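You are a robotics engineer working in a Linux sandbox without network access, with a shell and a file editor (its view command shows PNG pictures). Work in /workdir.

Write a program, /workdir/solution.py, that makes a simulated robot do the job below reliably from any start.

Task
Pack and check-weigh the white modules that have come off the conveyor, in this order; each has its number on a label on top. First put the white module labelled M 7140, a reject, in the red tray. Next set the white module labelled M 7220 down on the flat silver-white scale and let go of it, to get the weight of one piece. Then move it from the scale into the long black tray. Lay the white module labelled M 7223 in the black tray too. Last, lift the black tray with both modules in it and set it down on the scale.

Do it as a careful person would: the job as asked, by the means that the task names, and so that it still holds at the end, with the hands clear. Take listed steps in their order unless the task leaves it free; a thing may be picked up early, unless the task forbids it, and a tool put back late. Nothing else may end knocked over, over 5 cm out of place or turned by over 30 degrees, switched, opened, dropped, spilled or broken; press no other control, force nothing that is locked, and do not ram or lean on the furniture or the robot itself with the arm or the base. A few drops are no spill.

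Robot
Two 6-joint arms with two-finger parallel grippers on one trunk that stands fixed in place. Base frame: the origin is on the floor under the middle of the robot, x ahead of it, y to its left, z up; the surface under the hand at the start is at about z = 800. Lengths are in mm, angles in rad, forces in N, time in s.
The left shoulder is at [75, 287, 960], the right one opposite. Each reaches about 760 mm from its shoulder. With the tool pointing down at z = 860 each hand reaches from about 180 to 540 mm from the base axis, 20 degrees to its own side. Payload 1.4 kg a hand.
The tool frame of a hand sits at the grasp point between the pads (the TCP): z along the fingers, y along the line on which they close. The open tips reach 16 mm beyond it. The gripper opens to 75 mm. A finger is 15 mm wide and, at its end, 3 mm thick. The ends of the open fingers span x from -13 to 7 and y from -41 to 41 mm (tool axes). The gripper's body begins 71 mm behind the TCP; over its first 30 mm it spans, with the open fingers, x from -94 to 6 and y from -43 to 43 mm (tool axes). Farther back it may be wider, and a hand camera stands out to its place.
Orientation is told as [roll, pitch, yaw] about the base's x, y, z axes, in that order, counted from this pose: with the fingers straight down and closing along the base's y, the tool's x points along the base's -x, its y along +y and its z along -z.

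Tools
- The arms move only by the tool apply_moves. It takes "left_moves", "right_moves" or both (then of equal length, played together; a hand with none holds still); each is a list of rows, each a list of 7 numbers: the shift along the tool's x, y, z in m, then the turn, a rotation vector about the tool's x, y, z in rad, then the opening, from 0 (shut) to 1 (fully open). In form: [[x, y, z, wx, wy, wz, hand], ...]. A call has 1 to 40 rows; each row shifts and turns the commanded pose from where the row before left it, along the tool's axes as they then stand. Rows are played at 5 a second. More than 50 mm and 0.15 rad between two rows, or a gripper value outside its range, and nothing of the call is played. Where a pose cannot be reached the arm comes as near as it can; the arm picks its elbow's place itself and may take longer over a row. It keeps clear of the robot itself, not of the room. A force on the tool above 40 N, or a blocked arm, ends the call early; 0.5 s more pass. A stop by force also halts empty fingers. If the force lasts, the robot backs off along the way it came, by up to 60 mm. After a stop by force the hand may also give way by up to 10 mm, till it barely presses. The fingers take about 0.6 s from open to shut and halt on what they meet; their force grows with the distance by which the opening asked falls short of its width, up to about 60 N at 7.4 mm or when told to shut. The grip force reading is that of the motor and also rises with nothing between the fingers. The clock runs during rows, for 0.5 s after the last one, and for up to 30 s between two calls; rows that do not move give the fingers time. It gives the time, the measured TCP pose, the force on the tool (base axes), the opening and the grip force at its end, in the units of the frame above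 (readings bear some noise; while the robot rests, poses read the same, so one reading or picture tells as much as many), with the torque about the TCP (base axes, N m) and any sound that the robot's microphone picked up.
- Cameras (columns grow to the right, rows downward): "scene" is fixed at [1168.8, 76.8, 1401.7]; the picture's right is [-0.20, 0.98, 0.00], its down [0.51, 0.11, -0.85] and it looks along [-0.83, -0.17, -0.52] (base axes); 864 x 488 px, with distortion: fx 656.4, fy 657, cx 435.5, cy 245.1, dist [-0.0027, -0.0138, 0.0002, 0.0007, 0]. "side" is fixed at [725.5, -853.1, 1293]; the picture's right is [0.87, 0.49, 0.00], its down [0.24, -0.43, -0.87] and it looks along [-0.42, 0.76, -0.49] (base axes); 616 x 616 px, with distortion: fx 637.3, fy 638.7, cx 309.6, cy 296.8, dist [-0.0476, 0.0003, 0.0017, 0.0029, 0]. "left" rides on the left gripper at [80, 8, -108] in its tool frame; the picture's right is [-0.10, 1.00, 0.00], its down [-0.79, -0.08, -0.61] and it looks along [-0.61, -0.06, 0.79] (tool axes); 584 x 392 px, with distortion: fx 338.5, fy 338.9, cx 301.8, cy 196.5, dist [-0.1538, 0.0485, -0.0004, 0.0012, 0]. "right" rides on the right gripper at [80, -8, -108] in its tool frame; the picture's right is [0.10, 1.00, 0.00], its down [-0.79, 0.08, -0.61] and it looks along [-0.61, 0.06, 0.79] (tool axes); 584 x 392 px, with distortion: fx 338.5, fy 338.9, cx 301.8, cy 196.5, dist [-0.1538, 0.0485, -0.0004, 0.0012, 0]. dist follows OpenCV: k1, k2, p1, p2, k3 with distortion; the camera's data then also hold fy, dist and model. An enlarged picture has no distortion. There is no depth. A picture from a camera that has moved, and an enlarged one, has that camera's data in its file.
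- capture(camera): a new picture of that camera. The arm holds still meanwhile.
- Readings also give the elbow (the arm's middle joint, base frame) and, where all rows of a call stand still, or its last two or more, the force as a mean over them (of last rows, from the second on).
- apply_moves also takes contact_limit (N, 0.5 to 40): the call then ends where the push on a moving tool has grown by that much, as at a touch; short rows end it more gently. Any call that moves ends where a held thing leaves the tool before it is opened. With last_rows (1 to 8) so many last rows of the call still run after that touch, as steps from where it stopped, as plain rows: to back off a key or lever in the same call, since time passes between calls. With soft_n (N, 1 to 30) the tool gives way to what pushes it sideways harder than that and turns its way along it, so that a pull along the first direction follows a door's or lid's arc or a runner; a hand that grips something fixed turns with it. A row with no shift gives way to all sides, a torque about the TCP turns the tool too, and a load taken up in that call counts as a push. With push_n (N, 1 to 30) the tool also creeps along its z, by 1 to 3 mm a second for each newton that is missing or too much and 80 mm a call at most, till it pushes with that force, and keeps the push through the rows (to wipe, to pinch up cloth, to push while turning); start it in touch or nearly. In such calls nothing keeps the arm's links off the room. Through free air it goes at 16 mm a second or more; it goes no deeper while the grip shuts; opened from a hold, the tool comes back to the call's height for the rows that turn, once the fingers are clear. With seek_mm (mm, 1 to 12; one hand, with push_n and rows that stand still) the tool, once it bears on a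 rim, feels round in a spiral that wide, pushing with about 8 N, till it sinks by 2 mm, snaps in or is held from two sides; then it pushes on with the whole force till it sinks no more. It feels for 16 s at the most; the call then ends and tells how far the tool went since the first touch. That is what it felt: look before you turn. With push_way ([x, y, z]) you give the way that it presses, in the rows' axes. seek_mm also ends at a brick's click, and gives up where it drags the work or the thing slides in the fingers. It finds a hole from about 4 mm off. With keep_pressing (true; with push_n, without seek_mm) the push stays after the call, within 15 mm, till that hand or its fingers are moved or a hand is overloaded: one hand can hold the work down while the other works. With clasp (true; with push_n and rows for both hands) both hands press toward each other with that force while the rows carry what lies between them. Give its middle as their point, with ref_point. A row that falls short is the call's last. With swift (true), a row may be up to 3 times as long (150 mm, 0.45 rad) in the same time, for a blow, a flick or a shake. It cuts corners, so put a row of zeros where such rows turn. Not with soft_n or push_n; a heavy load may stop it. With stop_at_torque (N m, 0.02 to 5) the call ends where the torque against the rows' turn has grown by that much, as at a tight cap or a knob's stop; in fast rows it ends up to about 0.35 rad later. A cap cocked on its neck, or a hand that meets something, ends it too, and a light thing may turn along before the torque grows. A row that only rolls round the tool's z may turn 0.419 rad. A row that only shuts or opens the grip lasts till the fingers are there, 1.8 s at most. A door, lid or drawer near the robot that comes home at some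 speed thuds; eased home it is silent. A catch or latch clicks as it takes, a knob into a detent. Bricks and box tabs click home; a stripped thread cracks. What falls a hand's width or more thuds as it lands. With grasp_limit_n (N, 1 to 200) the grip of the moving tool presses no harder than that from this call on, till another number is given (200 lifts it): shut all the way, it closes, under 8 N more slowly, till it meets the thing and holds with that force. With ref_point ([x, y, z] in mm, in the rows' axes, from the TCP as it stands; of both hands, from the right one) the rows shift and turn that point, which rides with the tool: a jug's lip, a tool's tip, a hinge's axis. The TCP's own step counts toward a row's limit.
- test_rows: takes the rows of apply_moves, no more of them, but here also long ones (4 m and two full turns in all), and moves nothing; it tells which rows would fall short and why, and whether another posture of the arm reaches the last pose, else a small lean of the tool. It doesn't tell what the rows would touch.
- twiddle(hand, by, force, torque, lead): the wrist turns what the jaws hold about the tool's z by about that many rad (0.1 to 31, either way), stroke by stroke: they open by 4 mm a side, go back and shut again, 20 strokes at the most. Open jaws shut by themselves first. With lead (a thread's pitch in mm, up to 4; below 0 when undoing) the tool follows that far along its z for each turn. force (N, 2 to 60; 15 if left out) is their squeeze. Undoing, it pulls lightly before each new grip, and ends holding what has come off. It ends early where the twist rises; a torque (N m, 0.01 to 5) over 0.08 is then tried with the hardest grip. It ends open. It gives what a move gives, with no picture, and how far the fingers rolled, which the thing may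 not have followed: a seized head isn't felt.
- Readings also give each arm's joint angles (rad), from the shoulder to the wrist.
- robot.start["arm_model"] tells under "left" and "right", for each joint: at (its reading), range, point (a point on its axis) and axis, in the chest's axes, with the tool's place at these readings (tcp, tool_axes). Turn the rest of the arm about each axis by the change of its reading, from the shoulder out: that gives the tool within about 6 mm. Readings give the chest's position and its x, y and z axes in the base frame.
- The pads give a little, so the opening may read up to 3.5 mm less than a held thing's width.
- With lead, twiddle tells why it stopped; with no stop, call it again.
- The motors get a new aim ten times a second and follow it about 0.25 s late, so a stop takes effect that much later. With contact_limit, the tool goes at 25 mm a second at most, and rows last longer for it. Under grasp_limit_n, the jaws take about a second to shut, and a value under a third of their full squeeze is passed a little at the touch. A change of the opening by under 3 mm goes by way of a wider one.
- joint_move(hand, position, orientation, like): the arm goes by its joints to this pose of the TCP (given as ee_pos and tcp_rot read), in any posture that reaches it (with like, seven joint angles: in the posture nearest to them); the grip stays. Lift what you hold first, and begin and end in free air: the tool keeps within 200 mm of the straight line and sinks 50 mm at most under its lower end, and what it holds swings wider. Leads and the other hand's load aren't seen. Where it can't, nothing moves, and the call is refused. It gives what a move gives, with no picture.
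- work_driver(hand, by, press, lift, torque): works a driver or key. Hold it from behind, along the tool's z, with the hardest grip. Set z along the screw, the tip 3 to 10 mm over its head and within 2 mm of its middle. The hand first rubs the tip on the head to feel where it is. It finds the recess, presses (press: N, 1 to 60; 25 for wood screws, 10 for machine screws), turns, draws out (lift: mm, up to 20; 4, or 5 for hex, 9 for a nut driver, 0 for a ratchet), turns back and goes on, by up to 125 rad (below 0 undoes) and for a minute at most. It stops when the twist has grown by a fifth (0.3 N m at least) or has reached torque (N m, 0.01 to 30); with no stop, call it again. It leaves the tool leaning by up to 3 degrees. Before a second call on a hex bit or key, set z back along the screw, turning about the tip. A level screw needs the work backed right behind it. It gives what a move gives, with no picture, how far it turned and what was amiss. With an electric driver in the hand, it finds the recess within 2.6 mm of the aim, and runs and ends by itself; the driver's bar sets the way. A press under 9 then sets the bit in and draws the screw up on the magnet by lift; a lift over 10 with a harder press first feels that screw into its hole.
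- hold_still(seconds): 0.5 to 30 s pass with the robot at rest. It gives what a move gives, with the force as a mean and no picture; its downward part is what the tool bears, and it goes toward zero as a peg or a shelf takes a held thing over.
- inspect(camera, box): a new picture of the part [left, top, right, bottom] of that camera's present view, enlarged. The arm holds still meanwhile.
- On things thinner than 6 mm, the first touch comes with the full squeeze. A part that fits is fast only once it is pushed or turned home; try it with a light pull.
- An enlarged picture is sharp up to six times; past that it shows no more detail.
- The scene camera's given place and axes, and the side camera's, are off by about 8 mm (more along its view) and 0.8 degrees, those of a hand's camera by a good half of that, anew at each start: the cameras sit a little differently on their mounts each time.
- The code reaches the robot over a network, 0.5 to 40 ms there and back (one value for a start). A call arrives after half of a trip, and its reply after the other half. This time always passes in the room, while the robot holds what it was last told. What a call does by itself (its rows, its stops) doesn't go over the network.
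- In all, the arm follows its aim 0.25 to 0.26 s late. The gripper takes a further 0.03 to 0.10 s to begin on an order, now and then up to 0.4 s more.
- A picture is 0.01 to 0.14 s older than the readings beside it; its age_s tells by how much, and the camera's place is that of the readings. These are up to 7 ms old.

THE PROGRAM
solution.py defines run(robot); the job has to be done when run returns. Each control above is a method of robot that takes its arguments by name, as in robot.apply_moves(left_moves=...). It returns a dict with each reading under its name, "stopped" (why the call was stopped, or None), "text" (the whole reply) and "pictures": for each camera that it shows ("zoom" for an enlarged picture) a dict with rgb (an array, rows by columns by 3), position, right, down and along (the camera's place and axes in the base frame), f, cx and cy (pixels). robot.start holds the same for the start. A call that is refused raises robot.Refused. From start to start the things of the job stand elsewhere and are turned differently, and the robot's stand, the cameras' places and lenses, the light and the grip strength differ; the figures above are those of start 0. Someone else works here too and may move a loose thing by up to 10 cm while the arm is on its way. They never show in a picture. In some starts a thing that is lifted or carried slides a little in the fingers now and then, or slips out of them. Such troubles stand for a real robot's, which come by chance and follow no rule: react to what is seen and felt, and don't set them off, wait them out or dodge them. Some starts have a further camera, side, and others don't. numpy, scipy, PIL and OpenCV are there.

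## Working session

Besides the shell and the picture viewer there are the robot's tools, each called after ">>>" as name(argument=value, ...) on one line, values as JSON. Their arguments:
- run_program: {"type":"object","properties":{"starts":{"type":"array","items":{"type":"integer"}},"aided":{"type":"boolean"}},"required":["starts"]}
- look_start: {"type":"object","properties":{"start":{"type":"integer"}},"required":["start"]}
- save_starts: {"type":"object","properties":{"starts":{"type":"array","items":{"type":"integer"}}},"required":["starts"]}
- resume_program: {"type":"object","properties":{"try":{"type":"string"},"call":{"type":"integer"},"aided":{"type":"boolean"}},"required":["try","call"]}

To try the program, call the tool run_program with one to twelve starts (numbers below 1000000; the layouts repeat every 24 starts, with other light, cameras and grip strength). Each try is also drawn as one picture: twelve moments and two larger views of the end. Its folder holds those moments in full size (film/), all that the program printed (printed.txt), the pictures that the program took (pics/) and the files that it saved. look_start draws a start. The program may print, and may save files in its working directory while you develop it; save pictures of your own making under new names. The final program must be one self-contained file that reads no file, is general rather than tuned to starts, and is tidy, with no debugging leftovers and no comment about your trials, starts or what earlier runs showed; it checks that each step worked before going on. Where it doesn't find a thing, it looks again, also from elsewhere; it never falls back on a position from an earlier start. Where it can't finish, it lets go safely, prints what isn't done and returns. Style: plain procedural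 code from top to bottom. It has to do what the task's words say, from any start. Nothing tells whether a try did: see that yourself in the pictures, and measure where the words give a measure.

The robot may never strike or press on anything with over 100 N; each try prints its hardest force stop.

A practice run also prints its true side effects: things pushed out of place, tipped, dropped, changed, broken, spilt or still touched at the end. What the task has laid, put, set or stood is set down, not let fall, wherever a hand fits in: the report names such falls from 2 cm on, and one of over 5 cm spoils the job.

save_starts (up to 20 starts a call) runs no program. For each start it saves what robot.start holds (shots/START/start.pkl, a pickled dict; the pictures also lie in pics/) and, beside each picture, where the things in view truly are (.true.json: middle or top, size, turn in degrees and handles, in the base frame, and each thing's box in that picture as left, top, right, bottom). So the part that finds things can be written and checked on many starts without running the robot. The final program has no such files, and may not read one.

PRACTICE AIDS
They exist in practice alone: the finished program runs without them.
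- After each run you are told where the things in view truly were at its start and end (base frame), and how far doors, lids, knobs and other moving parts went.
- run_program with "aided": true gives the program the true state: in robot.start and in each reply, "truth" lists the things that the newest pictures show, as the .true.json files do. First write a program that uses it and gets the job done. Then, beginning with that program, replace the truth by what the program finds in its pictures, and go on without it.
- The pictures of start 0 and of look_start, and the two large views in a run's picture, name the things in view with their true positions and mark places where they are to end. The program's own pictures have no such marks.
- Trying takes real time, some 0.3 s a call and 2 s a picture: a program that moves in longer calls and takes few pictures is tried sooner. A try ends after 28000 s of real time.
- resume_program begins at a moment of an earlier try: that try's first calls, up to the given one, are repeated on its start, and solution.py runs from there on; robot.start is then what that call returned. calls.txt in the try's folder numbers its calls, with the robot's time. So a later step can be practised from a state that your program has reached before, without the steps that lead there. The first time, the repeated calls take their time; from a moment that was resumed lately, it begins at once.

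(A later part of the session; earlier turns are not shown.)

```bash
cd /workdir; ls; ls dev src; wc -l src/*; cat mk.sh
```

```text
dev
mk.sh
mos.py
pics
runs
shots
solution.py
src
start0
summ.py
dev:
avg.pkl
blackfeat.pkl
bm.py
bp.py
c10.py
c11.py
c2.py
c3.py
c4.py
c5.py
c6.py
c7.py
c8.py
c9.py
cand.py
cand_8_1.pkl
cand_8_2.pkl
cand_8_3.pkl
cand_8_4.pkl
cand_8_5.pkl
cand_8_6.pkl
cand_9_10.pkl
cand_9_11.pkl
cand_9_2.pkl
cand_9_4.pkl
cand_9_5.pkl
cand_9_7.pkl
cand_9_8.pkl
cand_9_9.pkl
cs.py
debug.py
e1.py
e2.py
ed.py
explib.py
f1.py
f2.py
f3.py
g1.py
g2.py
g3.py
g4.py
g5.py
g6.py
g7.py
g8.py
g9.py
kin0.py
kinpart.py
lg.py
lib.py
reach.py
sm.py
t1.py
t2.py
t3.py
t4.py
t5.py
t6.py
tops.pkl
tr.sh
v0.py
v1.py
v2.py
vw.py

src:
p0_head.py
p1_shapes.py
p2_vision.py
p3_arm.py
p4_look.py
p5_plan.py
p6_job.py
   81 src/p0_head.py
   80 src/p1_shapes.py
  363 src/p2_vision.py
  130 src/p3_arm.py
  246 src/p4_look.py
   82 src/p5_plan.py
  364 src/p6_job.py
 1346 total
cd /workdir; if [ "$1" = final ]; then cat src/p*.py > solution.py; else cat src/p*.py dev/debug.py > solution.py; fi; python3 -c "import solution"
```

```bash
cd /workdir; cat src/p0_head.py src/p1_shapes.py src/p2_vision.py
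```

```text
"""Pack and check-weigh the radio modules. Lengths in mm, angles in rad, base frame."""
from itertools import product
from math import atan2, cos, pi, radians, sin
from types import SimpleNamespace

import cv2
import numpy as np

LABELS = REJECT, SAMPLE, SECOND = "7140", "7220", "7223"

TABLE = 800.0  # height of the table
BELT = 720.0  # x from which on the conveyor takes up the table
UP = np.array([0.0, 0.0, 1.0])
DOWN = np.diag([-1.0, 1.0, -1.0])
HANDS = ("left", "right")


class Setback(Exception):
    """Something went wrong that a new attempt may mend."""


# ---------------------------------------------------------------- geometry

def rot(vector):
    return cv2.Rodrigues(np.asarray(vector, float))[0]


def rotvec(R):
    return cv2.Rodrigues(R)[0].ravel()


def turn(yaw):
    return rot([0, 0, yaw])


def yaw_of(R):
    return atan2(R[1, 0] - R[0, 1], R[0, 0] + R[1, 1])


def wrap(angle, period=2 * pi):
    return (angle + period / 2) % period - period / 2


def norm(vector):
    return float(np.linalg.norm(vector))


def tool_rot(roll, pitch, yaw):
    return turn(yaw) @ rot([0, pitch, 0]) @ rot([roll, 0, 0]) @ DOWN


def nearest_rotation(rows):
    u, _, vt = np.linalg.svd(np.array(rows, float))
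    return u @ vt


def tilt_of(R):
    return float(np.arccos(np.clip(R[2, 2], -1, 1)))


def combine(frame, local):
    """A pose is (place, axes). This gives, in the base frame, one that is told in another."""
    return frame[0] + frame[1] @ local[0], frame[1] @ local[1]


def invert(frame):
    return -frame[1].T @ frame[0], frame[1].T


def relative(frame, other):
    return combine(invert(frame), other)


def raised(frame, by):
    return frame[0] + by * UP, frame[1]


def backed(tool, by):
    return tool[0] - by * tool[1][:, 2], tool[1]


# ---------------------------------------------------------------- what the things look like
# Each shape has its origin in the middle of its underside and x along its length.
# "hull" spans its outline. "lines" are edges within it, (from, to, normal of the face, sign):
# with sign 1 the brighter side is on the right, with sign 0 it may be either.
# "twins" are the turns by which it looks nearly, but not quite, the same.

def ring(a, b, radius, z, n=4):
    corners = enumerate([(1, 1), (-1, 1), (-1, -1), (1, -1)])
    return [(sx * (a - radius) + radius * cos(w), sy * (b - radius) + radius * sin(w), z)
            for k, (sx, sy) in corners for w in np.linspace(k * pi / 2, (k + 1) * pi / 2, n)]


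def loop(points, sign=1):
    return [(a, b, UP, sign) for a, b in zip(points, points[1:] + points[:1])]


def patch(x0, x1, y0, y1, z, sign=1):
    return loop([(x0, y0, z), (x1, y0, z), (x1, y1, z), (x0, y1, z)], sign)


def tray_shape(a, b, height, firm, twins):
    hull = ring(a, b, 10, height - 1) + ring(a, b, 10, height - 4) + ring(a - 2.5, b - 2.5, 7, 1)
    return dict(half=(a, b), height=height, period=pi, twins=twins, sign=1, gap=4, firm=firm, rim=9,
                hull=np.array(hull), lines=[], fine=[])


def finger_outline(side, opening):
    """Outline of one finger as its hand camera sees it, in tool axes."""
    y = opening / 2
    points = [(7.8, y + 21, -48.5), (7.8, y + 6.3, -13), (6.8, y + 2, 15.3),
              (6.8, y, 15.3), (-5.7, y, 17), (-35.5, y, -24.5)]
    return (np.array(points) * [1, side, 1])[::side]


GROOVE = 18.5
SHAPES = {
    "module": dict(
        half=(50, 31), height=30, period=2 * pi, twins=(0, pi), sign=-1, gap=3, firm=0.012, rim=0,
        hull=np.array(ring(50, 31, 0.5, 1, 2) + ring(50, 31, 0.5, 14, 2)
                      + ring(50, 31, 5, 26, 2) + ring(45.5, 26.5, 0, 30, 1)),
        lines=[((50, 25, GROOVE), (50, -25, GROOVE), (1, 0, 0), 1),
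               ((-50, -25, GROOVE), (-50, 25, GROOVE), (-1, 0, 0), 1),
               ((-44, 31, GROOVE), (44, 31, GROOVE), (0, 1, 0), 1),
               ((44, -31, GROOVE), (-44, -31, GROOVE), (0, -1, 0), 1)]
        + patch(-34, -2.5, -2, 6.5, 30.3)[1:],
        fine=[edge for x in 18 + 4.52 * np.arange(6) for edge in patch(x - 0.85, x + 0.85, -17, 17, 30)]),
    "red": tray_shape(72.5, 67.5, 25, 0.015, (0, pi / 2)),
    "black": tray_shape(145, 67.5, 22, 0.025, (0,)),
    "scale": dict(
        half=(110, 85), height=18, period=2 * pi, twins=(0, pi), sign=0, gap=4, firm=0.012, rim=0,
        hull=np.array(ring(110, 85, 20, 12, 5) + ring(110, 85, 20, 17, 5)),
        lines=patch(-98, -74, -30, 30, 18, 0)
        + loop([(x - 86, y - 55, z) for x, y, z in ring(9.5, 9.5, 9.5, 20, 3)[::3]]),
        fine=[]),
}
# Where things are laid: height of the floor, its middle along x, and its half length and width.
FLOORS = {"red": (4, 0, 67.5, 62.5), "black": (4, 0, 140, 62.5), "scale": (18, 18, 73, 70)}
TITLES = {"red": "the red tray", "black": "the black tray", "scale": "the scale"}
# The print on a module's lid as blocks of ink: x from, x to, y from, y to, darkness.
PRINT = [(16, 43, -17, 17, 0.13), (-37.5, 1, 11, 14.6, 0.35), (-34, -2.5, -2.3, 6.6, 0.45),
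         (-30, -6, -5, -2.3, 0.25), (-33, -26, -14.5, -7.8, 0.45), (-23, -3, -14.5, -7.8, 0.38)]
# The digits 0 to 9 as pen strokes through points "xy" of a grid.
DIGITS = ["40 11 04 05 18 49 59 88 95 94 81 50 40", "17 59 50 10 90", "17 28 49 69 88 97 85 22 10 90",
          "07 29 69 88 87 75 45 74 93 92 70 30 02", "70 79 69 03 02 92", "89 19 15 56 85 93 81 50 20 02",
          "88 59 28 05 03 11 40 71 93 85 56 25 03", "09 99 98 55 43 30",
          "45 16 18 49 88 86 45 13 01 40 91 83 45", "11 40 71 94 96 88 59 28 06 14 43 74 96"]


def kind_of(name):
    return name if name in SHAPES else "module"


def title(name):
    return TITLES.get(name, "module M " + name)


def body(name, frame):
    return SHAPES[kind_of(name)]["hull"] @ frame[1].T + frame[0]


# ---------------------------------------------------------------- pictures

def make_view(picture):
    """A picture without distortion, with its camera and a mask of the usable pixels."""
    rgb = picture["rgb"]
    height, width = rgb.shape[:2]
    K = np.array([[picture["f"], 0, picture["cx"]],
                  [0, picture.get("fy", picture["f"]), picture["cy"]], [0, 0, 1]])
    usable = np.ones((height, width), np.float32)
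    if "dist" in picture:
        pad = int(0.06 * width)
        wider = K + [[0, 0, pad], [0, 0, pad], [0, 0, 0]]
        mx, my = cv2.initUndistortRectifyMap(K, np.array(picture["dist"], float), None, wider,
                                             (width + 2 * pad, height + 2 * pad), cv2.CV_32FC1)
        rgb = cv2.remap(rgb, mx, my, cv2.INTER_CUBIC, borderMode=cv2.BORDER_REPLICATE)
        usable = ((mx > 2) & (mx < width - 3) & (my > 2) & (my < height - 3)).astype(np.float32)
        K = wider
    return dict(rgb=rgb.astype(np.float32), usable=usable, K=K, p=np.array(picture["position"], float),
                R=nearest_rotation([picture["right"], picture["down"], picture["along"]]))


def project(view, points):
    seen = (np.asarray(points, float) - view["p"]) @ view["R"].T @ view["K"].T
    return seen[..., :2] / np.maximum(seen[..., 2:], 1)


def pixels_per_mm(view, point):
    return view["K"][0, 0] / max((point - view["p"]) @ view["R"][2], 60)


def pixel_size(view, R, t):
    """The mm that one pixel covers along the x and the y of a face."""
    return 1 / np.linalg.norm(project(view, t + R.T[:2]) - project(view, t), axis=1).clip(0.1)


def hide(view, points, margin=5):
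    """Mark what lies behind a convex body as not usable."""
    depth = (np.asarray(points) - view["p"]) @ view["R"][2]
    if depth.max() < 20:
        return
    points = points + np.outer(np.maximum(20 - depth, 0), view["R"][2])
    outline = cv2.convexHull(project(view, points).astype(np.int32))
    cv2.fillConvexPoly(view["usable"], outline, 0)
    cv2.polylines(view["usable"], [outline], True, 0, 2 * margin)


def flatten(view, image, R, centre, half, step):
    """The image as seen squarely on a plane: columns along its x, rows along its y."""
    n = np.round(np.array(half) / step).astype(int)
    corner = centre - step * (R[:, :2] @ n) - view["p"]
    H = view["K"] @ view["R"] @ np.c_[R[:, :2] * step, corner]
    return cv2.warpPerspective(image, H, (2 * int(n[0]) + 1, 2 * int(n[1]) + 1),
                               flags=cv2.INTER_LINEAR | cv2.WARP_INVERSE_MAP)


def sample(image, at):
    at = np.clip(at, -9999, 9999).astype(np.float32)
    return cv2.remap(image, at[..., 0], at[..., 1], cv2.INTER_LINEAR)


def contrast(view, kind):
    """Two channels in which the edges of this kind of thing show; the first one gives their sign."""
    r, g, b = cv2.split(cv2.GaussianBlur(view["rgb"], (0, 0), 0.6) + 20)
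    if kind == "red":
        return cv2.merge([np.log((g + b) / (2 * r) + 0.5), 0 * r])
    if kind == "black":
        light = np.where(r > 1.6 * g, 275, np.maximum(r, g))
        return cv2.merge([np.log(np.minimum(light, np.percentile(light[view["usable"] > 0], 85)) + 50), 0 * r])
    if kind == "fingers":
        return cv2.merge([np.log(np.maximum(r, g)), 0 * r])
    return cv2.merge([np.log(r + g + b), 2 * np.log(g / r)])


# ---------------------------------------------------------------- fitting a shape to a picture

def edge_points(view, shape, R, t, fine):
    """Points on the edges in view, their pixels, their normals in the picture and their signs."""
    eye = R.T @ (view["p"] - t)
    sharp = fine and norm(np.subtract(*project(view, np.array([[28, 0, 30], [32, 0, 30]]) @ R.T + t))) > 4
    lines = [(a, b, sign) for a, b, face, sign in shape["lines"] + (shape["fine"] if sharp else [])
             if np.dot(eye - a, face) > 0.2 * norm(eye - a)]
    hull = shape["hull"]
    if len(hull):
        order = cv2.convexHull(project(view, hull @ R.T + t).astype(np.float32), clockwise=True,
                               returnPoints=False).ravel()
        lines += [(a, b, shape["sign"]) for a, b in zip(hull[order], hull[np.roll(order, -1)])
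                  if fine or not shape["fine"] or max(a[2], b[2]) > 5]
    a, b, sign = (np.array(column, float) for column in zip(*lines))
    count = np.round(np.linalg.norm(b - a, axis=1) / shape["gap"]).astype(int)
    line = np.repeat(np.arange(len(a)), count)
    share = (np.arange(len(line)) - np.repeat(np.cumsum(count) - count, count) + 0.5) / count[line]
    points = a[line] + (b - a)[line] * share[:, None]
    pixels = project(view, points @ R.T + t)
    way = project(view, (points + 0.01 * (b - a)[line]) @ R.T + t) - pixels
    way /= np.linalg.norm(way, axis=1)[:, None] + 1e-9
    return points, pixels, np.c_[-way[:, 1], way[:, 0]], sign[line]


def find_edges(view, image, pixels, normals, signs, reach, scale, rim):
    """Offsets and strengths of the edges met along each normal, and which points are in view.

    An edge with a stronger one up to rim mm beyond it is the inner side of a rim and does not count.
    """
    blur, rim = max(0.7, reach / 12), int(rim * scale)
    reach += rim
    steps = np.arange(-reach - 2, reach + 3)
    at = pixels[:, None] + steps[None, :, None] * normals[:, None]
    aside = normals[:, None, ::-1] * [1, -1] * max(1, 0.6 * scale)
    profile = sum(sample(image, at + k * aside) for k in (-1, 0, 1)) / 3
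    profile = cv2.GaussianBlur(profile, (2 * int(2 * blur) + 1, 1), blur - 0.3)
    usable = sample(view["usable"], at) > 0.99
    slope = (profile[:, 2:] - profile[:, :-2]) * blur / 1.4
    slope = np.where(signs[:, None] == 0, np.linalg.norm(slope, axis=2), slope[..., 0] * signs[:, None])
    if rim:
        slope = cv2.morphologyEx(np.maximum(slope, 0), cv2.MORPH_TOPHAT, np.ones((1, 2 * int(4 + 2 * blur) - 1)))
    before, here, after = slope[:, :-2], slope[:, 1:-1], slope[:, 2:]
    peak = (here >= before) & (here > after) & (here > 0.004) & usable[:, 4:] & usable[:, :-4]
    beyond = cv2.dilate(here * peak, np.uint8([[0] + [1] * rim]), anchor=(0, 0)) if rim else 0
    peak &= beyond < 0.5 * here
    offset = steps[2:-2] + 0.5 * (before - after) / np.minimum(before - 2 * here + after, -1e-6)
    seen = usable[:, reach] & usable[:, reach + 4]
    return offset, np.where(peak & seen[:, None], here, 0), seen


def fit(view, image, shape, R, t, prior, widths):
    """Draw a pose onto the edges of the picture, looking ever less far (mm) for them.

    prior is (R, t, spread along and about its axes). The result's "score" is the
    share of the visible edge that was met, "seen" the share of the edge that is visible.
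    """
    prior_R, prior_t, spread = prior
    axes = np.kron(np.eye(2), prior_R)
    stiffness = axes / np.array(spread, float) ** 2 @ axes.T
    for width in widths:
        scale = pixels_per_mm(view, t)
        reach = int(max(3, width * scale + 0.5))
        points, pixels, normals, signs = edge_points(view, shape, R, t, width <= 2)
        offset, slope, seen = find_edges(view, image, pixels, normals, signs, reach, scale, shape["rim"])
        if seen.sum() < 12:
            return dict(R=R, t=t, score=0.0, seen=0.0, play=np.linalg.inv(stiffness))
        strength = slope / (slope + shape["firm"] * max(1, width / 4))  # far off, only bold edges draw
        moved, rows = np.zeros(len(points)), np.arange(len(points))
        for share in (0.7, 0.5, 0.4, 0.3, 0.25, 0.2):
            miss = offset - moved[:, None]
            closeness = 1 / (1 + (miss / max(0.8, share * reach)) ** 2)
            best = (strength * closeness).argmax(1)
            weight = (strength * closeness ** 2)[rows, best] / max(3, 0.7 * reach) ** 2
            levers = points @ R.T
            local = (levers + t - view["p"]) @ view["R"].T
            depth = np.maximum(local[:, 2:], 1)
            pull = np.c_[normals, -(normals * local[:, :2] / depth).sum(1)] * view["K"][0, 0] / depth @ view["R"]
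            J = np.c_[pull, np.cross(levers, pull)]
            drift = np.r_[t - prior_t, rotvec(R @ prior_R.T)]
            play = np.linalg.inv(J.T @ (J * weight[:, None]) + stiffness)
            step = play @ (J.T @ (weight * miss[rows, best]) - stiffness @ drift)
            t, R = t + step[:3], rot(step[3:]) @ R
            moved = ((project(view, points @ R.T + t) - pixels) * normals).sum(1)
    met = (strength * np.exp(-0.5 * ((offset - moved[:, None]) / max(1.2, 0.7 * scale)) ** 2)).max(1)
    return dict(R=R, t=t, score=float(met[seen].mean()), seen=float(seen.mean()), play=play)


# ---------------------------------------------------------------- searching for a shape

def peaks(scores, yaws, centre, step, count, apart):
    """The best places in a stack of score maps (one for each yaw) as (score, place, yaw)."""
    best, which = scores.max(0), scores.argmax(0)
    middle = (np.array(best.shape[::-1]) - 1) / 2
    found = []
    for _ in range(count):
        _, score, _, (column, row) = cv2.minMaxLoc(best)
        shift = step * (np.array([column, row]) - middle)
        found.append((score, centre + np.r_[shift, 0], yaws[which[row, column]]))
        cv2.circle(best, (column, row), int(apart / step), -9, -1)
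    return found


def search_outline(view, kind, centre, half, yaws, count):
    """Places on a level surface where the outline of a tray or of the scale may be."""
    shape, step = SHAPES[kind], 3.0
    a, b = shape["half"]
    n, pad = np.round(np.array(half) / step).astype(int), int(np.hypot(a, b) / step) + 2
    image = cv2.GaussianBlur(contrast(view, kind), (0, 0), max(0.5, pixels_per_mm(view, centre)))
    ys, xs = np.mgrid[-n[1] - pad:n[1] + pad + 1, -n[0] - pad:n[0] + pad + 1] * step
    layers = []
    for z in (shape["height"] - 2, 2 if shape["sign"] else 12):
        plane = (np.eye(3), centre + z * UP, (n + pad) * step, step)
        level = cv2.GaussianBlur(flatten(view, image, *plane), (0, 0), 1.0)
        usable = cv2.erode(flatten(view, view["usable"], *plane), np.ones((5, 5))) > 0.99
        gx, gy = cv2.Sobel(level, cv2.CV_32F, 1, 0) / 8, cv2.Sobel(level, cv2.CV_32F, 0, 1) / 8
        if shape["sign"]:
            gx, gy = gx[..., :1], gy[..., :1]
        layers.append((gx, gy, np.sqrt((gx ** 2 + gy ** 2).sum(2)) + 1e-6, usable))
    away = np.dstack([xs + centre[0] - view["p"][0], ys + centre[1] - view["p"][1]])
    marks = [(x, y, side) for side, (nx, ny) in enumerate([(1, 0), (0, 1), (-1, 0), (0, -1)])
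             for s in np.arange(12 - (b if nx else a), (b if nx else a) - 8, 9)
             for x, y in [(nx * a + abs(ny) * s, ny * b + abs(nx) * s)]]
    if kind == "scale":
        marks += [(-86 + 9.5 * cos(k * pi / 2), -55 + 9.5 * sin(k * pi / 2), k) for k in range(4)] * 3
        marks += [(x, y, 0) for x in (-98, -74) for y in range(-24, 25, 12)]
    scores = np.zeros((len(yaws), 2 * n[1] + 1, 2 * n[0] + 1), np.float32)
    for score, yaw in zip(scores, yaws):
        evidence = []
        for side in range(4):
            nx, ny = cos(yaw + side * pi / 2), sin(yaw + side * pi / 2)
            maps = []
            for gx, gy, size, usable in layers:
                along = gx * nx + gy * ny
                along = np.maximum(along[..., 0], 0) if shape["sign"] else np.linalg.norm(along, axis=2)
                maps.append(np.where(usable, (along / size) ** 6 * size / (size + 2.5 * shape["firm"]), 0.2))
            evidence.append(np.where(away @ [nx, ny] > 0, *maps))
        for x, y, side in marks:
            column, row = np.round(turn(yaw)[:2, :2] @ [x, y] / step).astype(int) + pad
            score += evidence[side][row:row + score.shape[0], column:column + score.shape[1]] / len(marks)
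    return peaks(scores, yaws, centre, step, count, 30)


def print_pattern(yaw, step, border):
    """Brightness of a module's lid, and of the darker ground within border of it, with its mask."""
    n = int((60 + border) / step)
    ys, xs = np.mgrid[-3 * n - 1:3 * n + 2, -3 * n - 1:3 * n + 2] * step / 3
    x, y = cos(yaw) * xs + sin(yaw) * ys, cos(yaw) * ys - sin(yaw) * xs
    outside = np.maximum(np.abs(x) - 49, np.abs(y) - 30)
    light = np.where(outside > 0, 0.7, 1.0)
    for x0, x1, y0, y1, darkness in PRINT:
        light[(x > x0) & (x < x1) & (y > y0) & (y < y1)] = 1 - darkness * (0.5 if border > 0 else 1)
    light = cv2.GaussianBlur(np.where(outside < border, light, 0.7 if border > 0 else 1), (0, 0), 2.5)
    return light[1::3, 1::3].astype(np.float32), (outside[1::3, 1::3] < border).astype(np.float32)


def search_lid(view, centre, half, yaws, count, level=np.eye(3), border=-4):
    """Places where a module may stand on a plane through centre, told by its print."""
    step = 2.5 if border > 0 else 2.0
    pad = int((60 + border) / step)
    plane = (level, centre + 30 * level[:, 2], (np.round(np.array(half) / step) + pad) * step, step)
    grey = cv2.GaussianBlur(view["rgb"].mean(2), (0, 0), max(0.3, 0.8 * pixels_per_mm(view, centre)))
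    usable = (flatten(view, view["usable"], *plane) > 0.99).astype(np.float32)
    light = flatten(view, grey, *plane) / 255 * usable
    scores = []
    for yaw in yaws:
        pattern, mask = print_pattern(yaw, step, border)
        pattern = (pattern - np.average(pattern, weights=mask)) * mask
        area, total, squares, ink, overlap = (
            cv2.matchTemplate(image, kernel, cv2.TM_CCORR) for image, kernel in
            [(usable, mask), (light, mask), (light ** 2, mask), (usable, pattern), (light, pattern)])
        mean = total / np.maximum(area, 1)
        variance = np.maximum(squares - total * mean, 0) + mask.sum() * 0.02 ** 2
        scores.append((overlap - ink * mean) / np.sqrt(variance) / norm(pattern))
    return [(score, centre + level @ (place - centre), yaw)
            for score, place, yaw in peaks(np.array(scores), yaws, centre, step, count, 40)]


def dark_cover(view, R, t):
    """How well the black tray, if it stood there, would account for the dark part of the picture."""
    light, usable = np.log(view["rgb"][::2, ::2, :2].max(2) + 70), view["usable"][::2, ::2] > 0
    outline = cv2.convexHull((project(view, body("black", (t, R))) / 2).clip(-9999, 9999).astype(np.int32))
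    outside = cv2.fillConvexPoly(np.ones(light.shape, np.uint8), outline, 0)
    apart = 2 * cv2.distanceTransform(outside, cv2.DIST_L2, 3) / pixels_per_mm(view, t)
    inner, around = usable & (apart == 0), usable & (apart > 0) & (apart < 70)
    if min(inner.sum(), around.sum()) < 50:
        return 0.0
    tray, ground = np.percentile(light[inner], 40), np.percentile(light[around], 70)
    dark, white = light < tray + 0.4 * (ground - tray), light > ground
    cover = np.sum(dark & inner) / (np.sum(inner & ~white | around & dark) + 0.3 * np.sum(inner & white))
    return float(1.3 * cover * np.clip((ground - tray) / 0.3, 0, 1))


def likeness(view, kind, R, t):
    """How well the face of a fitted shape looks as that of its kind does, from 0 to about 1."""
    if kind == "black":
        return dark_cover(view, R, t)
    a, b = SHAPES[kind]["half"]
    step = 2.0
    plane = (R, t + SHAPES[kind]["height"] * R[:, 2], (a + 24, b + 24), step)
    smooth = cv2.GaussianBlur(view["rgb"], (0, 0), max(0.3, 0.8 * pixels_per_mm(view, t)))
    face = flatten(view, smooth, *plane) + 1
    usable = flatten(view, view["usable"], *plane) > 0.99
    grey = face.mean(2)
    y, x = (np.indices(grey.shape).T - (np.array(grey.shape) - 1) / 2).T * step
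    outside = np.maximum(np.abs(x) - a, np.abs(y) - b)
    inner, around = usable & (outside < -6), usable & (outside > 8)
    if inner.sum() < 100 or around.sum() < 50:
        return 0.0
    if kind == "red":
        return min(1.0, 2 * np.mean(face[inner][:, 0] > 1.4 * face[inner][:, 1]))
    if kind == "module":
        ink = np.zeros_like(grey)
        for x0, x1, y0, y1, darkness in PRINT:
            ink[(x > x0) & (x < x1) & (y > y0) & (y < y1)] = darkness
        pixel = pixel_size(view, R, t + 30 * R[:, 2])
        blur_x, blur_y = np.hypot(0.8, 0.5 * pixel)
        ink, light = (cv2.GaussianBlur(image, (0, 0), blur_x + more, sigmaY=blur_y + more)
                      for image, more in ((ink, 0.3), (grey, 0)))
        white = np.percentile(light[inner], 70) / np.percentile(grey[around], 50)
        ink, light = ink[inner], (light / np.where(inner, light, 1).max(0))[inner]
        match = -np.mean((ink - ink.mean()) * (light - light.mean())) / (ink.std() + 1e-6) / (light.std() + 0.005)
        glare = np.clip(pixel.max() / pixel.min() - 1.7, 0, 0.9)  # at a grazing look the print fades
        return float(np.clip(match / 0.7, glare, 1) * np.clip((white - 0.4) / 0.3, 0, 1))
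    pan = inner & (x > -65)
    rough = np.abs(cv2.Laplacian(cv2.GaussianBlur(np.log(grey), (0, 0), 1), cv2.CV_32F))
    plain = np.mean(rough[pan] < 0.012) * np.mean(grey[pan] > 0.45 * np.median(grey[around])) if pan.sum() > 600 else 0.7
    spot = np.hypot(x + 86, y + 55)
    button = 0.6
    if usable[spot < 18].all():
        button = np.clip(3 * (1 - np.median(grey[spot < 9]) / np.median(grey[(spot > 12) & (spot < 18)])), 0, 1)
    return float(min(1.0, plain / 0.8) * (0.5 + 0.5 * button))


def read_number(view, R, t):
    """The four digits on a module's label, or None where they are not clear."""
    plane = (R * [1, -1, -1], t + R @ [-12.95, -11.3, 30.3], (12.4, 6), 5.2 / 26)
    pixel = pixel_size(view, *plane[:2])
    if pixel.max() > 1.6 or flatten(view, view["usable"], *plane)[12:-12, 8:-8].min() < 0.99:
        return None
    ink = -flatten(view, view["rgb"].mean(2), *plane)
    blur_x, blur_y = 4 + 10 * pixel
    matches = []
    for strokes in DIGITS:
        points = np.array([[4.6 + 1.85 * int(x), 33.5 - 3 * int(y)] for x, y in strokes.split()])
        drawn = cv2.polylines(np.zeros((164, 104), np.float32), [np.int32(4 * points + 2)], False, 1, 23)
        drawn = cv2.GaussianBlur(drawn, (0, 0), blur_x, sigmaY=blur_y)[2::4, 2::4]
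        match = cv2.matchTemplate(ink, drawn, cv2.TM_CCOEFF_NORMED)
        matches.append([cv2.dilate(match, np.ones((3, 3)))[:, 26 * k:26 * k + 21] for k in range(4)])
    matches = np.array(matches).reshape(10, 4, -1)
    best = matches[:, :, matches.max(0).sum(0).argmax()]
    ranked = np.sort(best, axis=0)
    if ranked[-1].min() < 0.72 or (ranked[-1] - ranked[-2]).min() < 0.04:
        return None
    return "".join(map(str, best.argmax(0)))


def rate(view, image, kind, R, t, prior, widths):
    """Fit a shape and give the result a "rating" from 0 to 1."""
    found = fit(view, image, SHAPES[kind], R, t, prior, widths)
    found["rating"] = found["score"] * found["seen"] ** 0.3
    if found["rating"] > 0.1:
        found["rating"] *= likeness(view, kind, found["R"], found["t"])
    return found


def settle(view, kind, starts, spread, count=2):
    """Fits from these poses, best first. The best few are shaken where they have play, to get them off wrong edges."""
    image = contrast(view, kind)
    widths = (7, 4, 2, 1) if kind == "module" else (16, 9, 5, 2.5)
    wide = [(28,) + widths] if kind == "black" and spread[0] > 8 else []
    fits = [(rate(view, image, kind, R, t, (R, t, spread), reach), (R, t, spread))
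            for R, t in starts for reach in [widths] + wide]
    fits.sort(key=lambda pair: -pair[0]["rating"])
    results = []
    for best, prior in fits:
        if count and all(norm(best["t"] - other["t"]) > 5 for other in results):
            count -= 1
            axes = np.kron(np.eye(2), prior[0])
            sizes = np.minimum(2 * np.array(spread), [1.4 * widths[1]] * 3 + [0.05] * 3)
            for k in (4, 3, 2, 0, 1, 4, 2):
                way = axes.T @ best["play"] @ axes[:, k]
                way = axes @ way / max(abs(way[k]) / sizes[k], np.abs(way / sizes).max() / 2)
                tries = [rate(view, image, kind, rot(step[3:]) @ best["R"], best["t"] + step[:3], prior, widths[1:])
                         for step in (way, -way)]
                best = max([best] + tries, key=lambda found: found["rating"])
        results.append(best)
    return sorted(results, key=lambda found: -found["rating"])
```

```bash
cd /workdir; cat src/p3_arm.py src/p4_look.py
```

```text
# ---------------------------------------------------------------- what the arms can reach

def arm_model(start, hand):
    model = start["arm_model"][hand]
    moving = [k for k, (low, high) in enumerate(model["range"]) if high > low]
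    chest, axes = np.array(start["chest position"]), np.array(start["chest axes"]).T
    at, limits, points, ways = (np.array(model[key], float)[moving] for key in ("at", "range", "point", "axis"))
    limits += [0.1, -0.1]
    limits[2, 1] = min(limits[2, 1], 2.5)  # the elbow stays a little bent
    ways = ways @ axes.T / np.linalg.norm(ways, axis=1)[:, None]
    return dict(at=at, limits=limits, points=chest + points @ axes.T, ways=ways,
                tool=(chest + axes @ model["tcp"], axes @ nearest_rotation(model["tool_axes"]).T))


def reaches(arm, tool):
    """Whether there are joint angles within the limits that give this pose."""
    p, R = tool
    bearing = atan2(*(p - arm["points"][0])[1::-1])
    roll = wrap(yaw_of(R @ DOWN) - bearing)
    q = np.array([bearing * arm["ways"][0, 2], 0.9, 1.7, 0.8, pi / 2, roll * np.sign(arm["ways"][5, 2])])
    for _ in range(16):
        q = np.clip(q, *arm["limits"].T)
        frame, points, ways = (np.zeros(3), np.eye(3)), [], []
        for point, way, angle in zip(arm["points"], arm["ways"], q - arm["at"]):
            points.append(frame[0] + frame[1] @ point)
            ways.append(frame[1] @ way)
            S = rot(way * angle)
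            frame = combine(frame, (point - S @ point, S))
        place, axes = combine(frame, arm["tool"])
        miss = np.r_[p - place, 200 * rotvec(R @ axes.T)]
        if norm(miss) < 1:
            return True
        J = np.c_[np.cross(ways, place - np.array(points)), 200 * np.array(ways)]
        step = np.linalg.solve(J @ J.T + 100 * np.eye(6), J @ miss)
        q = q + step * min(1, 0.5 / np.abs(step).max())
    return False


def can_reach(job, hand, *tools, spare=0):
    """Whether a hand reaches these poses and has some mm to spare beyond them."""
    arm = job.arms[hand]
    outward = [(p - arm["points"][0]) * [1, 1, 0] for p, _ in tools]
    return all(reaches(arm, (p + spare * way / norm(way), job.level[hand].T @ R))
               for (p, R), way in zip(tools, outward))


# ---------------------------------------------------------------- moving the arms

def pose(job, hand):
    """The pose of a hand, its axes set right by the level thing that its camera saw last."""
    return np.array(job.reading[hand + "_ee_pos"]), job.level[hand] @ tool_rot(*job.reading[hand + "_tcp_rot"])


def play(job, hand, rows):
    for first in range(0, len(rows), 40):
        moves = [[float(value) for value in row] + [job.opening[hand]] for row in rows[first:first + 40]]
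        job.reading = job.robot.apply_moves(**{hand + "_moves": moves})
        if job.reading["stopped"]:
            raise Setback(job.reading["stopped"])


def set_fingers(job, hand, opening):
    job.opening[hand] = opening
    play(job, hand, [np.zeros(6)] * 4)
    return job.reading[hand + "_grip_width"]


def go(job, hand, *goals, pace=30):
    """Move through these poses, gently, by at most pace mm a row. The wrist never turns past the rear."""
    p, R = pose(job, hand)
    rows = []
    for goal in goals:
        start, shift = p, goal[0] - p
        yaw, last_yaw = yaw_of(R @ DOWN), yaw_of(goal[1] @ DOWN)
        lean = turn(-yaw) @ R
        change = rotvec(lean.T @ turn(-last_yaw) @ goal[1])
        count = int(pi / 2 * max(norm(shift), 300 * (abs(last_yaw - yaw) + norm(change))) / pace) + 1
        for share in (1 - np.cos(np.arange(1, count + 1) * pi / count)) / 2:
            q, S = start + share * shift, turn(yaw + share * (last_yaw - yaw)) @ lean @ rot(share * change)
            rows.append(np.r_[R.T @ job.level[hand] @ (q - p) / 1000, rotvec(R.T @ S)])
            p, R = q, S
    play(job, hand, rows)


def arrive(job, hand, goal, within=4, pace=30):
    """Go to a pose in free air and make up for what the soft joints leave undone."""
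    for _ in range(4):
        p, R = pose(job, hand)
        if max(norm(goal[0] - p), 130 * norm(rotvec(R.T @ goal[1]))) < within:
            break
        go(job, hand, goal, pace=pace)


def travel(job, hand, goal):
    """Take the empty hand to a pose, above everything on the table."""
    p, R = here = pose(job, hand)
    way = []
    if norm(goal[0] - p) > 60 or norm(rotvec(R.T @ goal[1])) > 0.3:
        way = [backed(tool, (TABLE + 125 - tool[0][2]) / -tool[1][2, 2])
               for tool in (here, goal) if tool[0][2] < TABLE + 115]
    go(job, hand, *way, goal)
    arrive(job, hand, goal, within=8)


def park(job, hand):
    rest = np.array([260, 380 if hand == "left" else -380, TABLE + 220]), DOWN
    if norm(pose(job, hand)[0] - rest[0]) > 30:
        travel(job, hand, rest)


def take_turn(job, hand):
    """One arm works at a time; the other one waits at its side."""
    if job.hand != hand:
        park(job, job.hand)
        job.hand = hand


def touch_down(job, hand, goal, beyond):
    """Lower the hand till something bears it, and tell how far above the goal that was."""
    go(job, hand, raised(goal, 6), pace=8)
    short = 0
    while short < 6 and pose(job, hand)[0][2] > goal[0][2] - beyond:
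        before = pose(job, hand)
        go(job, hand, raised(before, -4), pace=4)
        short = max(0, short + 3.2 - (before[0][2] - pose(job, hand)[0][2]))
    height = pose(job, hand)[0][2] - goal[0][2]
    go(job, hand, raised(pose(job, hand), short), pace=8)
    return height


# ---------------------------------------------------------------- the cameras

def camera_mount(start, hand):
    """The axes and place of a hand's camera in the tool frame, set right by the fingers it shows."""
    view = make_view(start["pictures"][hand])
    R = tool_rot(*start[hand + "_tcp_rot"])
    view["R"], view["p"] = view["R"] @ R, R.T @ (view["p"] - start[hand + "_ee_pos"])
    outlines = [finger_outline(side, start[hand + "_grip_width"]) for side in (1, -1)]
    shape = dict(hull=[], fine=[], gap=2, firm=0.03, rim=0,
                 lines=[(a, b, (1, 0, 0), 1) for points in outlines for a, b in zip(points, points[1:])])
    image, prior = contrast(view, "fingers"), (np.eye(3), np.zeros(3), [8, 8, 8, 1e-4, 1e-4, 1e-4])
    fits = [fit(view, image, shape, np.eye(3), np.array([x, y, z], float), prior, (5, 2, 1, 1))
            for x in (-8, 0, 8) for y in (-3, 3) for z in (-10, 0, 10)]
    best = max(fits, key=lambda found: found["score"])
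    return view["R"], view["p"] - (best["t"] if best["score"] > 0.4 else 0)


def take_view(job, camera, box=None):
    """A new view. A hand's camera is given time to come to rest, and the gripper is masked."""
    if camera in HANDS and not box:
        job.reading = job.robot.hold_still(seconds=1.2)
    reply = job.robot.inspect(camera=camera, box=box) if box else job.robot.capture(camera=camera)
    view = make_view(reply["pictures"]["zoom" if box else camera])
    if camera in HANDS:
        p, R = pose(job, camera)
        axes, place = job.mounts[camera]
        if box:
            axes = view["R"] @ tool_rot(*job.reading[camera + "_tcp_rot"])
        view["R"], view["p"] = axes @ R.T, p + R @ place
        opening = job.reading[camera + "_grip_width"]
        parts = [[(x, y, z) for x in (-90, 5) for y in (-46, 46) for z in (-54, -75)]]
        for side in (1, -1):
            root = [(x, side * (opening / 2 + y), -58) for x in (-50, 0) for y in (0, 16)]
            parts.append(np.r_[finger_outline(side, opening), root])
        for part in parts:
            hide(view, np.array(part) @ R.T + p, 4)
    return view


def search(view, kind, centre, half, yaws, heights, count):
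    """Poses from which a fit is worth starting, on level planes at these heights above centre."""
    places = [hit for height in heights for hit in (
        search_lid(view, centre + height * UP, half, yaws, count) if kind == "module"
        else search_outline(view, kind, centre + height * UP, half, yaws, count))]
    return [(turn(yaw), place) for _, place, yaw in places]


def with_twins(kind, starts):
    return [(R @ turn(twin), t) for R, t in starts for twin in SHAPES[kind]["twins"]]


def all_yaws(kind):
    return np.arange(0, SHAPES[kind]["period"], radians({"module": 10, "black": 4}.get(kind, 6)))


# ---------------------------------------------------------------- finding things from afar

def remember(job, name, frame):
    """Keep the pose of a thing; what is packed in the black tray goes along with it."""
    if name == "black" and name in job.things:
        if abs(yaw_of(job.things[name][1].T @ frame[1])) > pi / 2:
            frame = frame[0], frame[1] @ turn(pi)
        for label, local in job.packed.items():
            job.things[label] = combine(frame, local)
    job.things[name] = frame
    return frame


def close_up(job, camera, view, kind, t):
    """An enlarged view of the thing that seems to be at t, or None if that is out of sight."""
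    pad = int(0.06 * view["rgb"].shape[1] / 1.12)
    size = np.array(view["rgb"].shape[1::-1]) - 2 * pad
    middle = project(view, t + 15 * UP) - pad
    half = (np.hypot(*SHAPES[kind]["half"]) + 35) * pixels_per_mm(view, t) * np.array([1, 0.85])
    low, high = np.maximum(middle - half, 0), np.minimum(middle + half, size)
    if (high - low < half).any():
        return None
    return take_view(job, camera, [int(value) for value in np.r_[low, high]])


def spot(job, camera, names):
    """Look over the whole table with one camera; notes and gives those of the things that it shows."""
    view, spotted = take_view(job, camera), set()
    centre, half = np.array([490, 0, TABLE]), (BELT - 490, 620)
    spread = [20, 20, 10, 0.05, 0.05, 0.3] if camera in HANDS else [20, 20, 8, 0.015, 0.015, 0.3]
    for kind in sorted({kind_of(name) for name in names}):
        if kind == "module":
            hits = search_lid(view, centre, half, all_yaws(kind), 14, border=7)
        else:
            hits = search_outline(view, kind, centre, half, all_yaws(kind), 6)
        starts = with_twins(kind, [(turn(yaw), place) for _, place, yaw in hits])
        tried, best = [], 0.4 if kind in ("module", "scale") else 0.3
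        for rough in settle(view, kind, starts, spread, 0):
            if len(tried) == (6 if kind == "module" else 3) or rough["rating"] < 0.4 * best - 0.1:
                break
            if any(norm(rough["t"] - t) < 50 for t in tried) or (kind != "module" and rough["rating"] < best - 0.2):
                continue
            tried.append(rough["t"])
            close = close_up(job, camera, view, kind, rough["t"])
            if close is None:
                continue
            starts = [(rough["R"], rough["t"])] + search(close, kind, rough["t"], (24, 24), all_yaws(kind), [0], 2)
            found = settle(close, kind, with_twins(kind, starts), spread)[0]
            name = read_number(close, found["R"], found["t"]) if kind == "module" else kind
            ray = found["t"] - close["p"]
            place = close["p"] + ray * (TABLE - close["p"][2]) / ray[2]
            if name in names and (kind == "module" or found["rating"] > best):
                remember(job, name, (place, turn(yaw_of(found["R"]))))
                spotted.add(name)
                best = best if kind == "module" else found["rating"]
            if all(name in spotted for name in names if kind_of(name) == "module") and kind == "module":
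                break
    return spotted


def find(job, names, attempt=0):
    """Find things wherever they are: with the fixed cameras, and with the hands' from several places."""
    outlooks = [(camera, None) for camera in ("scene", "side") if camera in job.robot.start["pictures"]]
    outlooks += [("left" if y > 0 else "right", np.array([x, y, TABLE + 220]))
                 for x, y in ((340, 150), (340, -150), (340, 380), (340, -380), (450, 60), (450, -300))]
    missing = set(names)
    for camera, place in outlooks[attempt:] + outlooks[:attempt]:
        if place is None:
            park(job, job.hand)
        else:
            take_turn(job, camera)
            travel(job, camera, (place, DOWN))
        missing -= spot(job, camera, missing)
        if not missing:
            return
    raise Setback("cannot find " + ", ".join(sorted(map(title, missing))))


# ---------------------------------------------------------------- measuring things from close by

def note(job, hand, name, found, levels=True):
    """Keep a fitted pose. A thing that stands level shows how the hand truly leans."""
    p = pose(job, hand)[0]
    level = np.eye(3)
    if levels and tilt_of(found["R"]) < radians(12 if name in FLOORS else 8):
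        level = turn(yaw_of(found["R"])) @ found["R"].T
    job.level[hand] = level @ job.level[hand]
    return remember(job, name, (p + level @ (found["t"] - p), level @ found["R"]))


def sight_module(job, view, label):
    """The fit of a module, or None. If it has left its last place, it is known only by its label."""
    t, R = job.things[label]
    spread = [25, 25, 15, 0.1, 0.1, 0.3]
    for stage in range(3):
        if stage == 0:
            starts = [(R, t)] + search(view, "module", t, (30, 30), yaw_of(R) + np.radians([-8, 0, 8]), (-8, 8), 1)
        elif stage == 1:
            starts = search(view, "module", t, (140, 140), all_yaws("module"), (-20, -10, 0, 10, 20), 3)
        else:
            slants = [rot([0.26 * cos(w), 0.26 * sin(w), 0]) for w in np.arange(6) * pi / 3]
            starts = [(slant @ turn(yaw), place) for slant in slants for height in (0, 15) for _, place, yaw
                      in search_lid(view, t + height * UP, (120, 120), all_yaws("module"), 2, slant)]
        for found in settle(view, "module", starts, spread, 3):
            if found["rating"] < 0.35:
                break
            number = read_number(view, found["R"], found["t"])
            if number == label:
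                return found
            in_place = norm(found["t"] - t) < 45 and abs(yaw_of(R.T @ found["R"])) < 0.35
            if in_place and found["rating"] > 0.42 and number not in LABELS:
                return found
    return None


def sight_place(job, view, kind, spread, reach, afresh=False):
    """The fit of a tray or the scale within reach mm of where it was, or None."""
    t, R = job.things[kind]
    if afresh:
        t = np.r_[t[:2], np.clip(t[2], TABLE, TABLE + 20)]
    view = dict(view, usable=view["usable"].copy())
    for label in LABELS:
        if not job.load or job.load.name not in (label, "black"):
            hide(view, body(label, job.things[label]))
    starts = [(R, t)]
    if reach:
        yaws = yaw_of(R) + np.radians(np.arange(-32, 33, 4))
        starts += search(view, kind, t, (reach, reach), yaws, (-24, -12, 0, 12, 24) if afresh else (0,), 5)
    fits = settle(view, kind, with_twins(kind, starts) if afresh else starts, spread)
    fits = [found for found in fits if found["rating"] > (0.35 if afresh else 0.25)
            and found["t"][2] > TABLE - 25 and found["t"][0] < BELT]
    usual = 40 if afresh else 0
    return max(fits, default=None,
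               key=lambda found: found["rating"] * (1 - 0.005 * np.clip(norm(found["t"] - t) - usual, 0, 40)))


def vantage(job, hand, tool, name):
    """Draw a pose back so far that the near edge of the thing comes into the hand's picture."""
    p, R = tool
    eye, ray = p + R @ job.mounts[hand][1], R @ [-sin(0.26), 0, cos(0.26)]
    ahead = np.cross(R[:, 1], UP) / norm(R[:2, 1])
    top_of_picture = eye + ray * (job.things[name][0][2] - eye[2]) / ray[2]
    return p + ahead * min(0, ((body(name, job.things[name]) - top_of_picture) @ ahead).min()), R


def lose(job, name):
    """Look for a thing that is not where it was, each time from elsewhere, and begin anew."""
    job.searches[name] = job.searches.get(name, -1) + 1
    find(job, [name], job.searches[name])
    raise Setback(f"{title(name)} was not where it had been")


def outlook(job, name, hands, tool):
    """A hand and a pose from which it sees a tray or the scale, turned like tool if that can be."""
    t, R = job.things[name]
    for hand in hands:
        bearing = atan2(*(t - job.arms[hand]["points"][0])[1::-1])
        facing = bearing + wrap(yaw_of(R) + pi / 2 - bearing, pi if name == "black" else pi / 2)
        tools = [tool] if tool else []
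        for p, S in tools + [(t, tool_rot(0, -radians(lean), facing)) for lean in range(0, 50, 8)]:
            place = vantage(job, hand, (np.r_[p[:2], TABLE + 130], S), name)
            if can_reach(job, hand, place):
                return hand, place
    raise Setback(f"{title(name)} is out of reach")


def examine(job, name, first=None, tool=None):
    """Measure a tray or the scale with an empty hand."""
    for _ in range(4):
        before = job.things[name]
        hands = sorted(HANDS, key=lambda hand: (hand != first, norm(before[0] - job.arms[hand]["points"][0])))
        hand, place = outlook(job, name, hands, tool)
        take_turn(job, hand)
        travel(job, hand, place)
        found = sight_place(job, take_view(job, hand), name, [25, 25, 15, 0.08, 0.08, 0.2], 130, True)
        if found is None:
            lose(job, name)
        moved = note(job, hand, name, found)[0] - before[0]
        if norm(moved[:2]) < 30:
            return
        tool = tool and (tool[0] + moved, tool[1])
    lose(job, name)


def lies_on(module, place, name):
    """Whether a module lies flat within the floor of a tray or the pan of the scale."""
    _, middle, a, b = FLOORS[name]
    (x, y, _), R = relative(place, module)
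    return abs(x - middle) < a - 22 and abs(y) < b - 22 and tilt_of(R) < radians(7)
```

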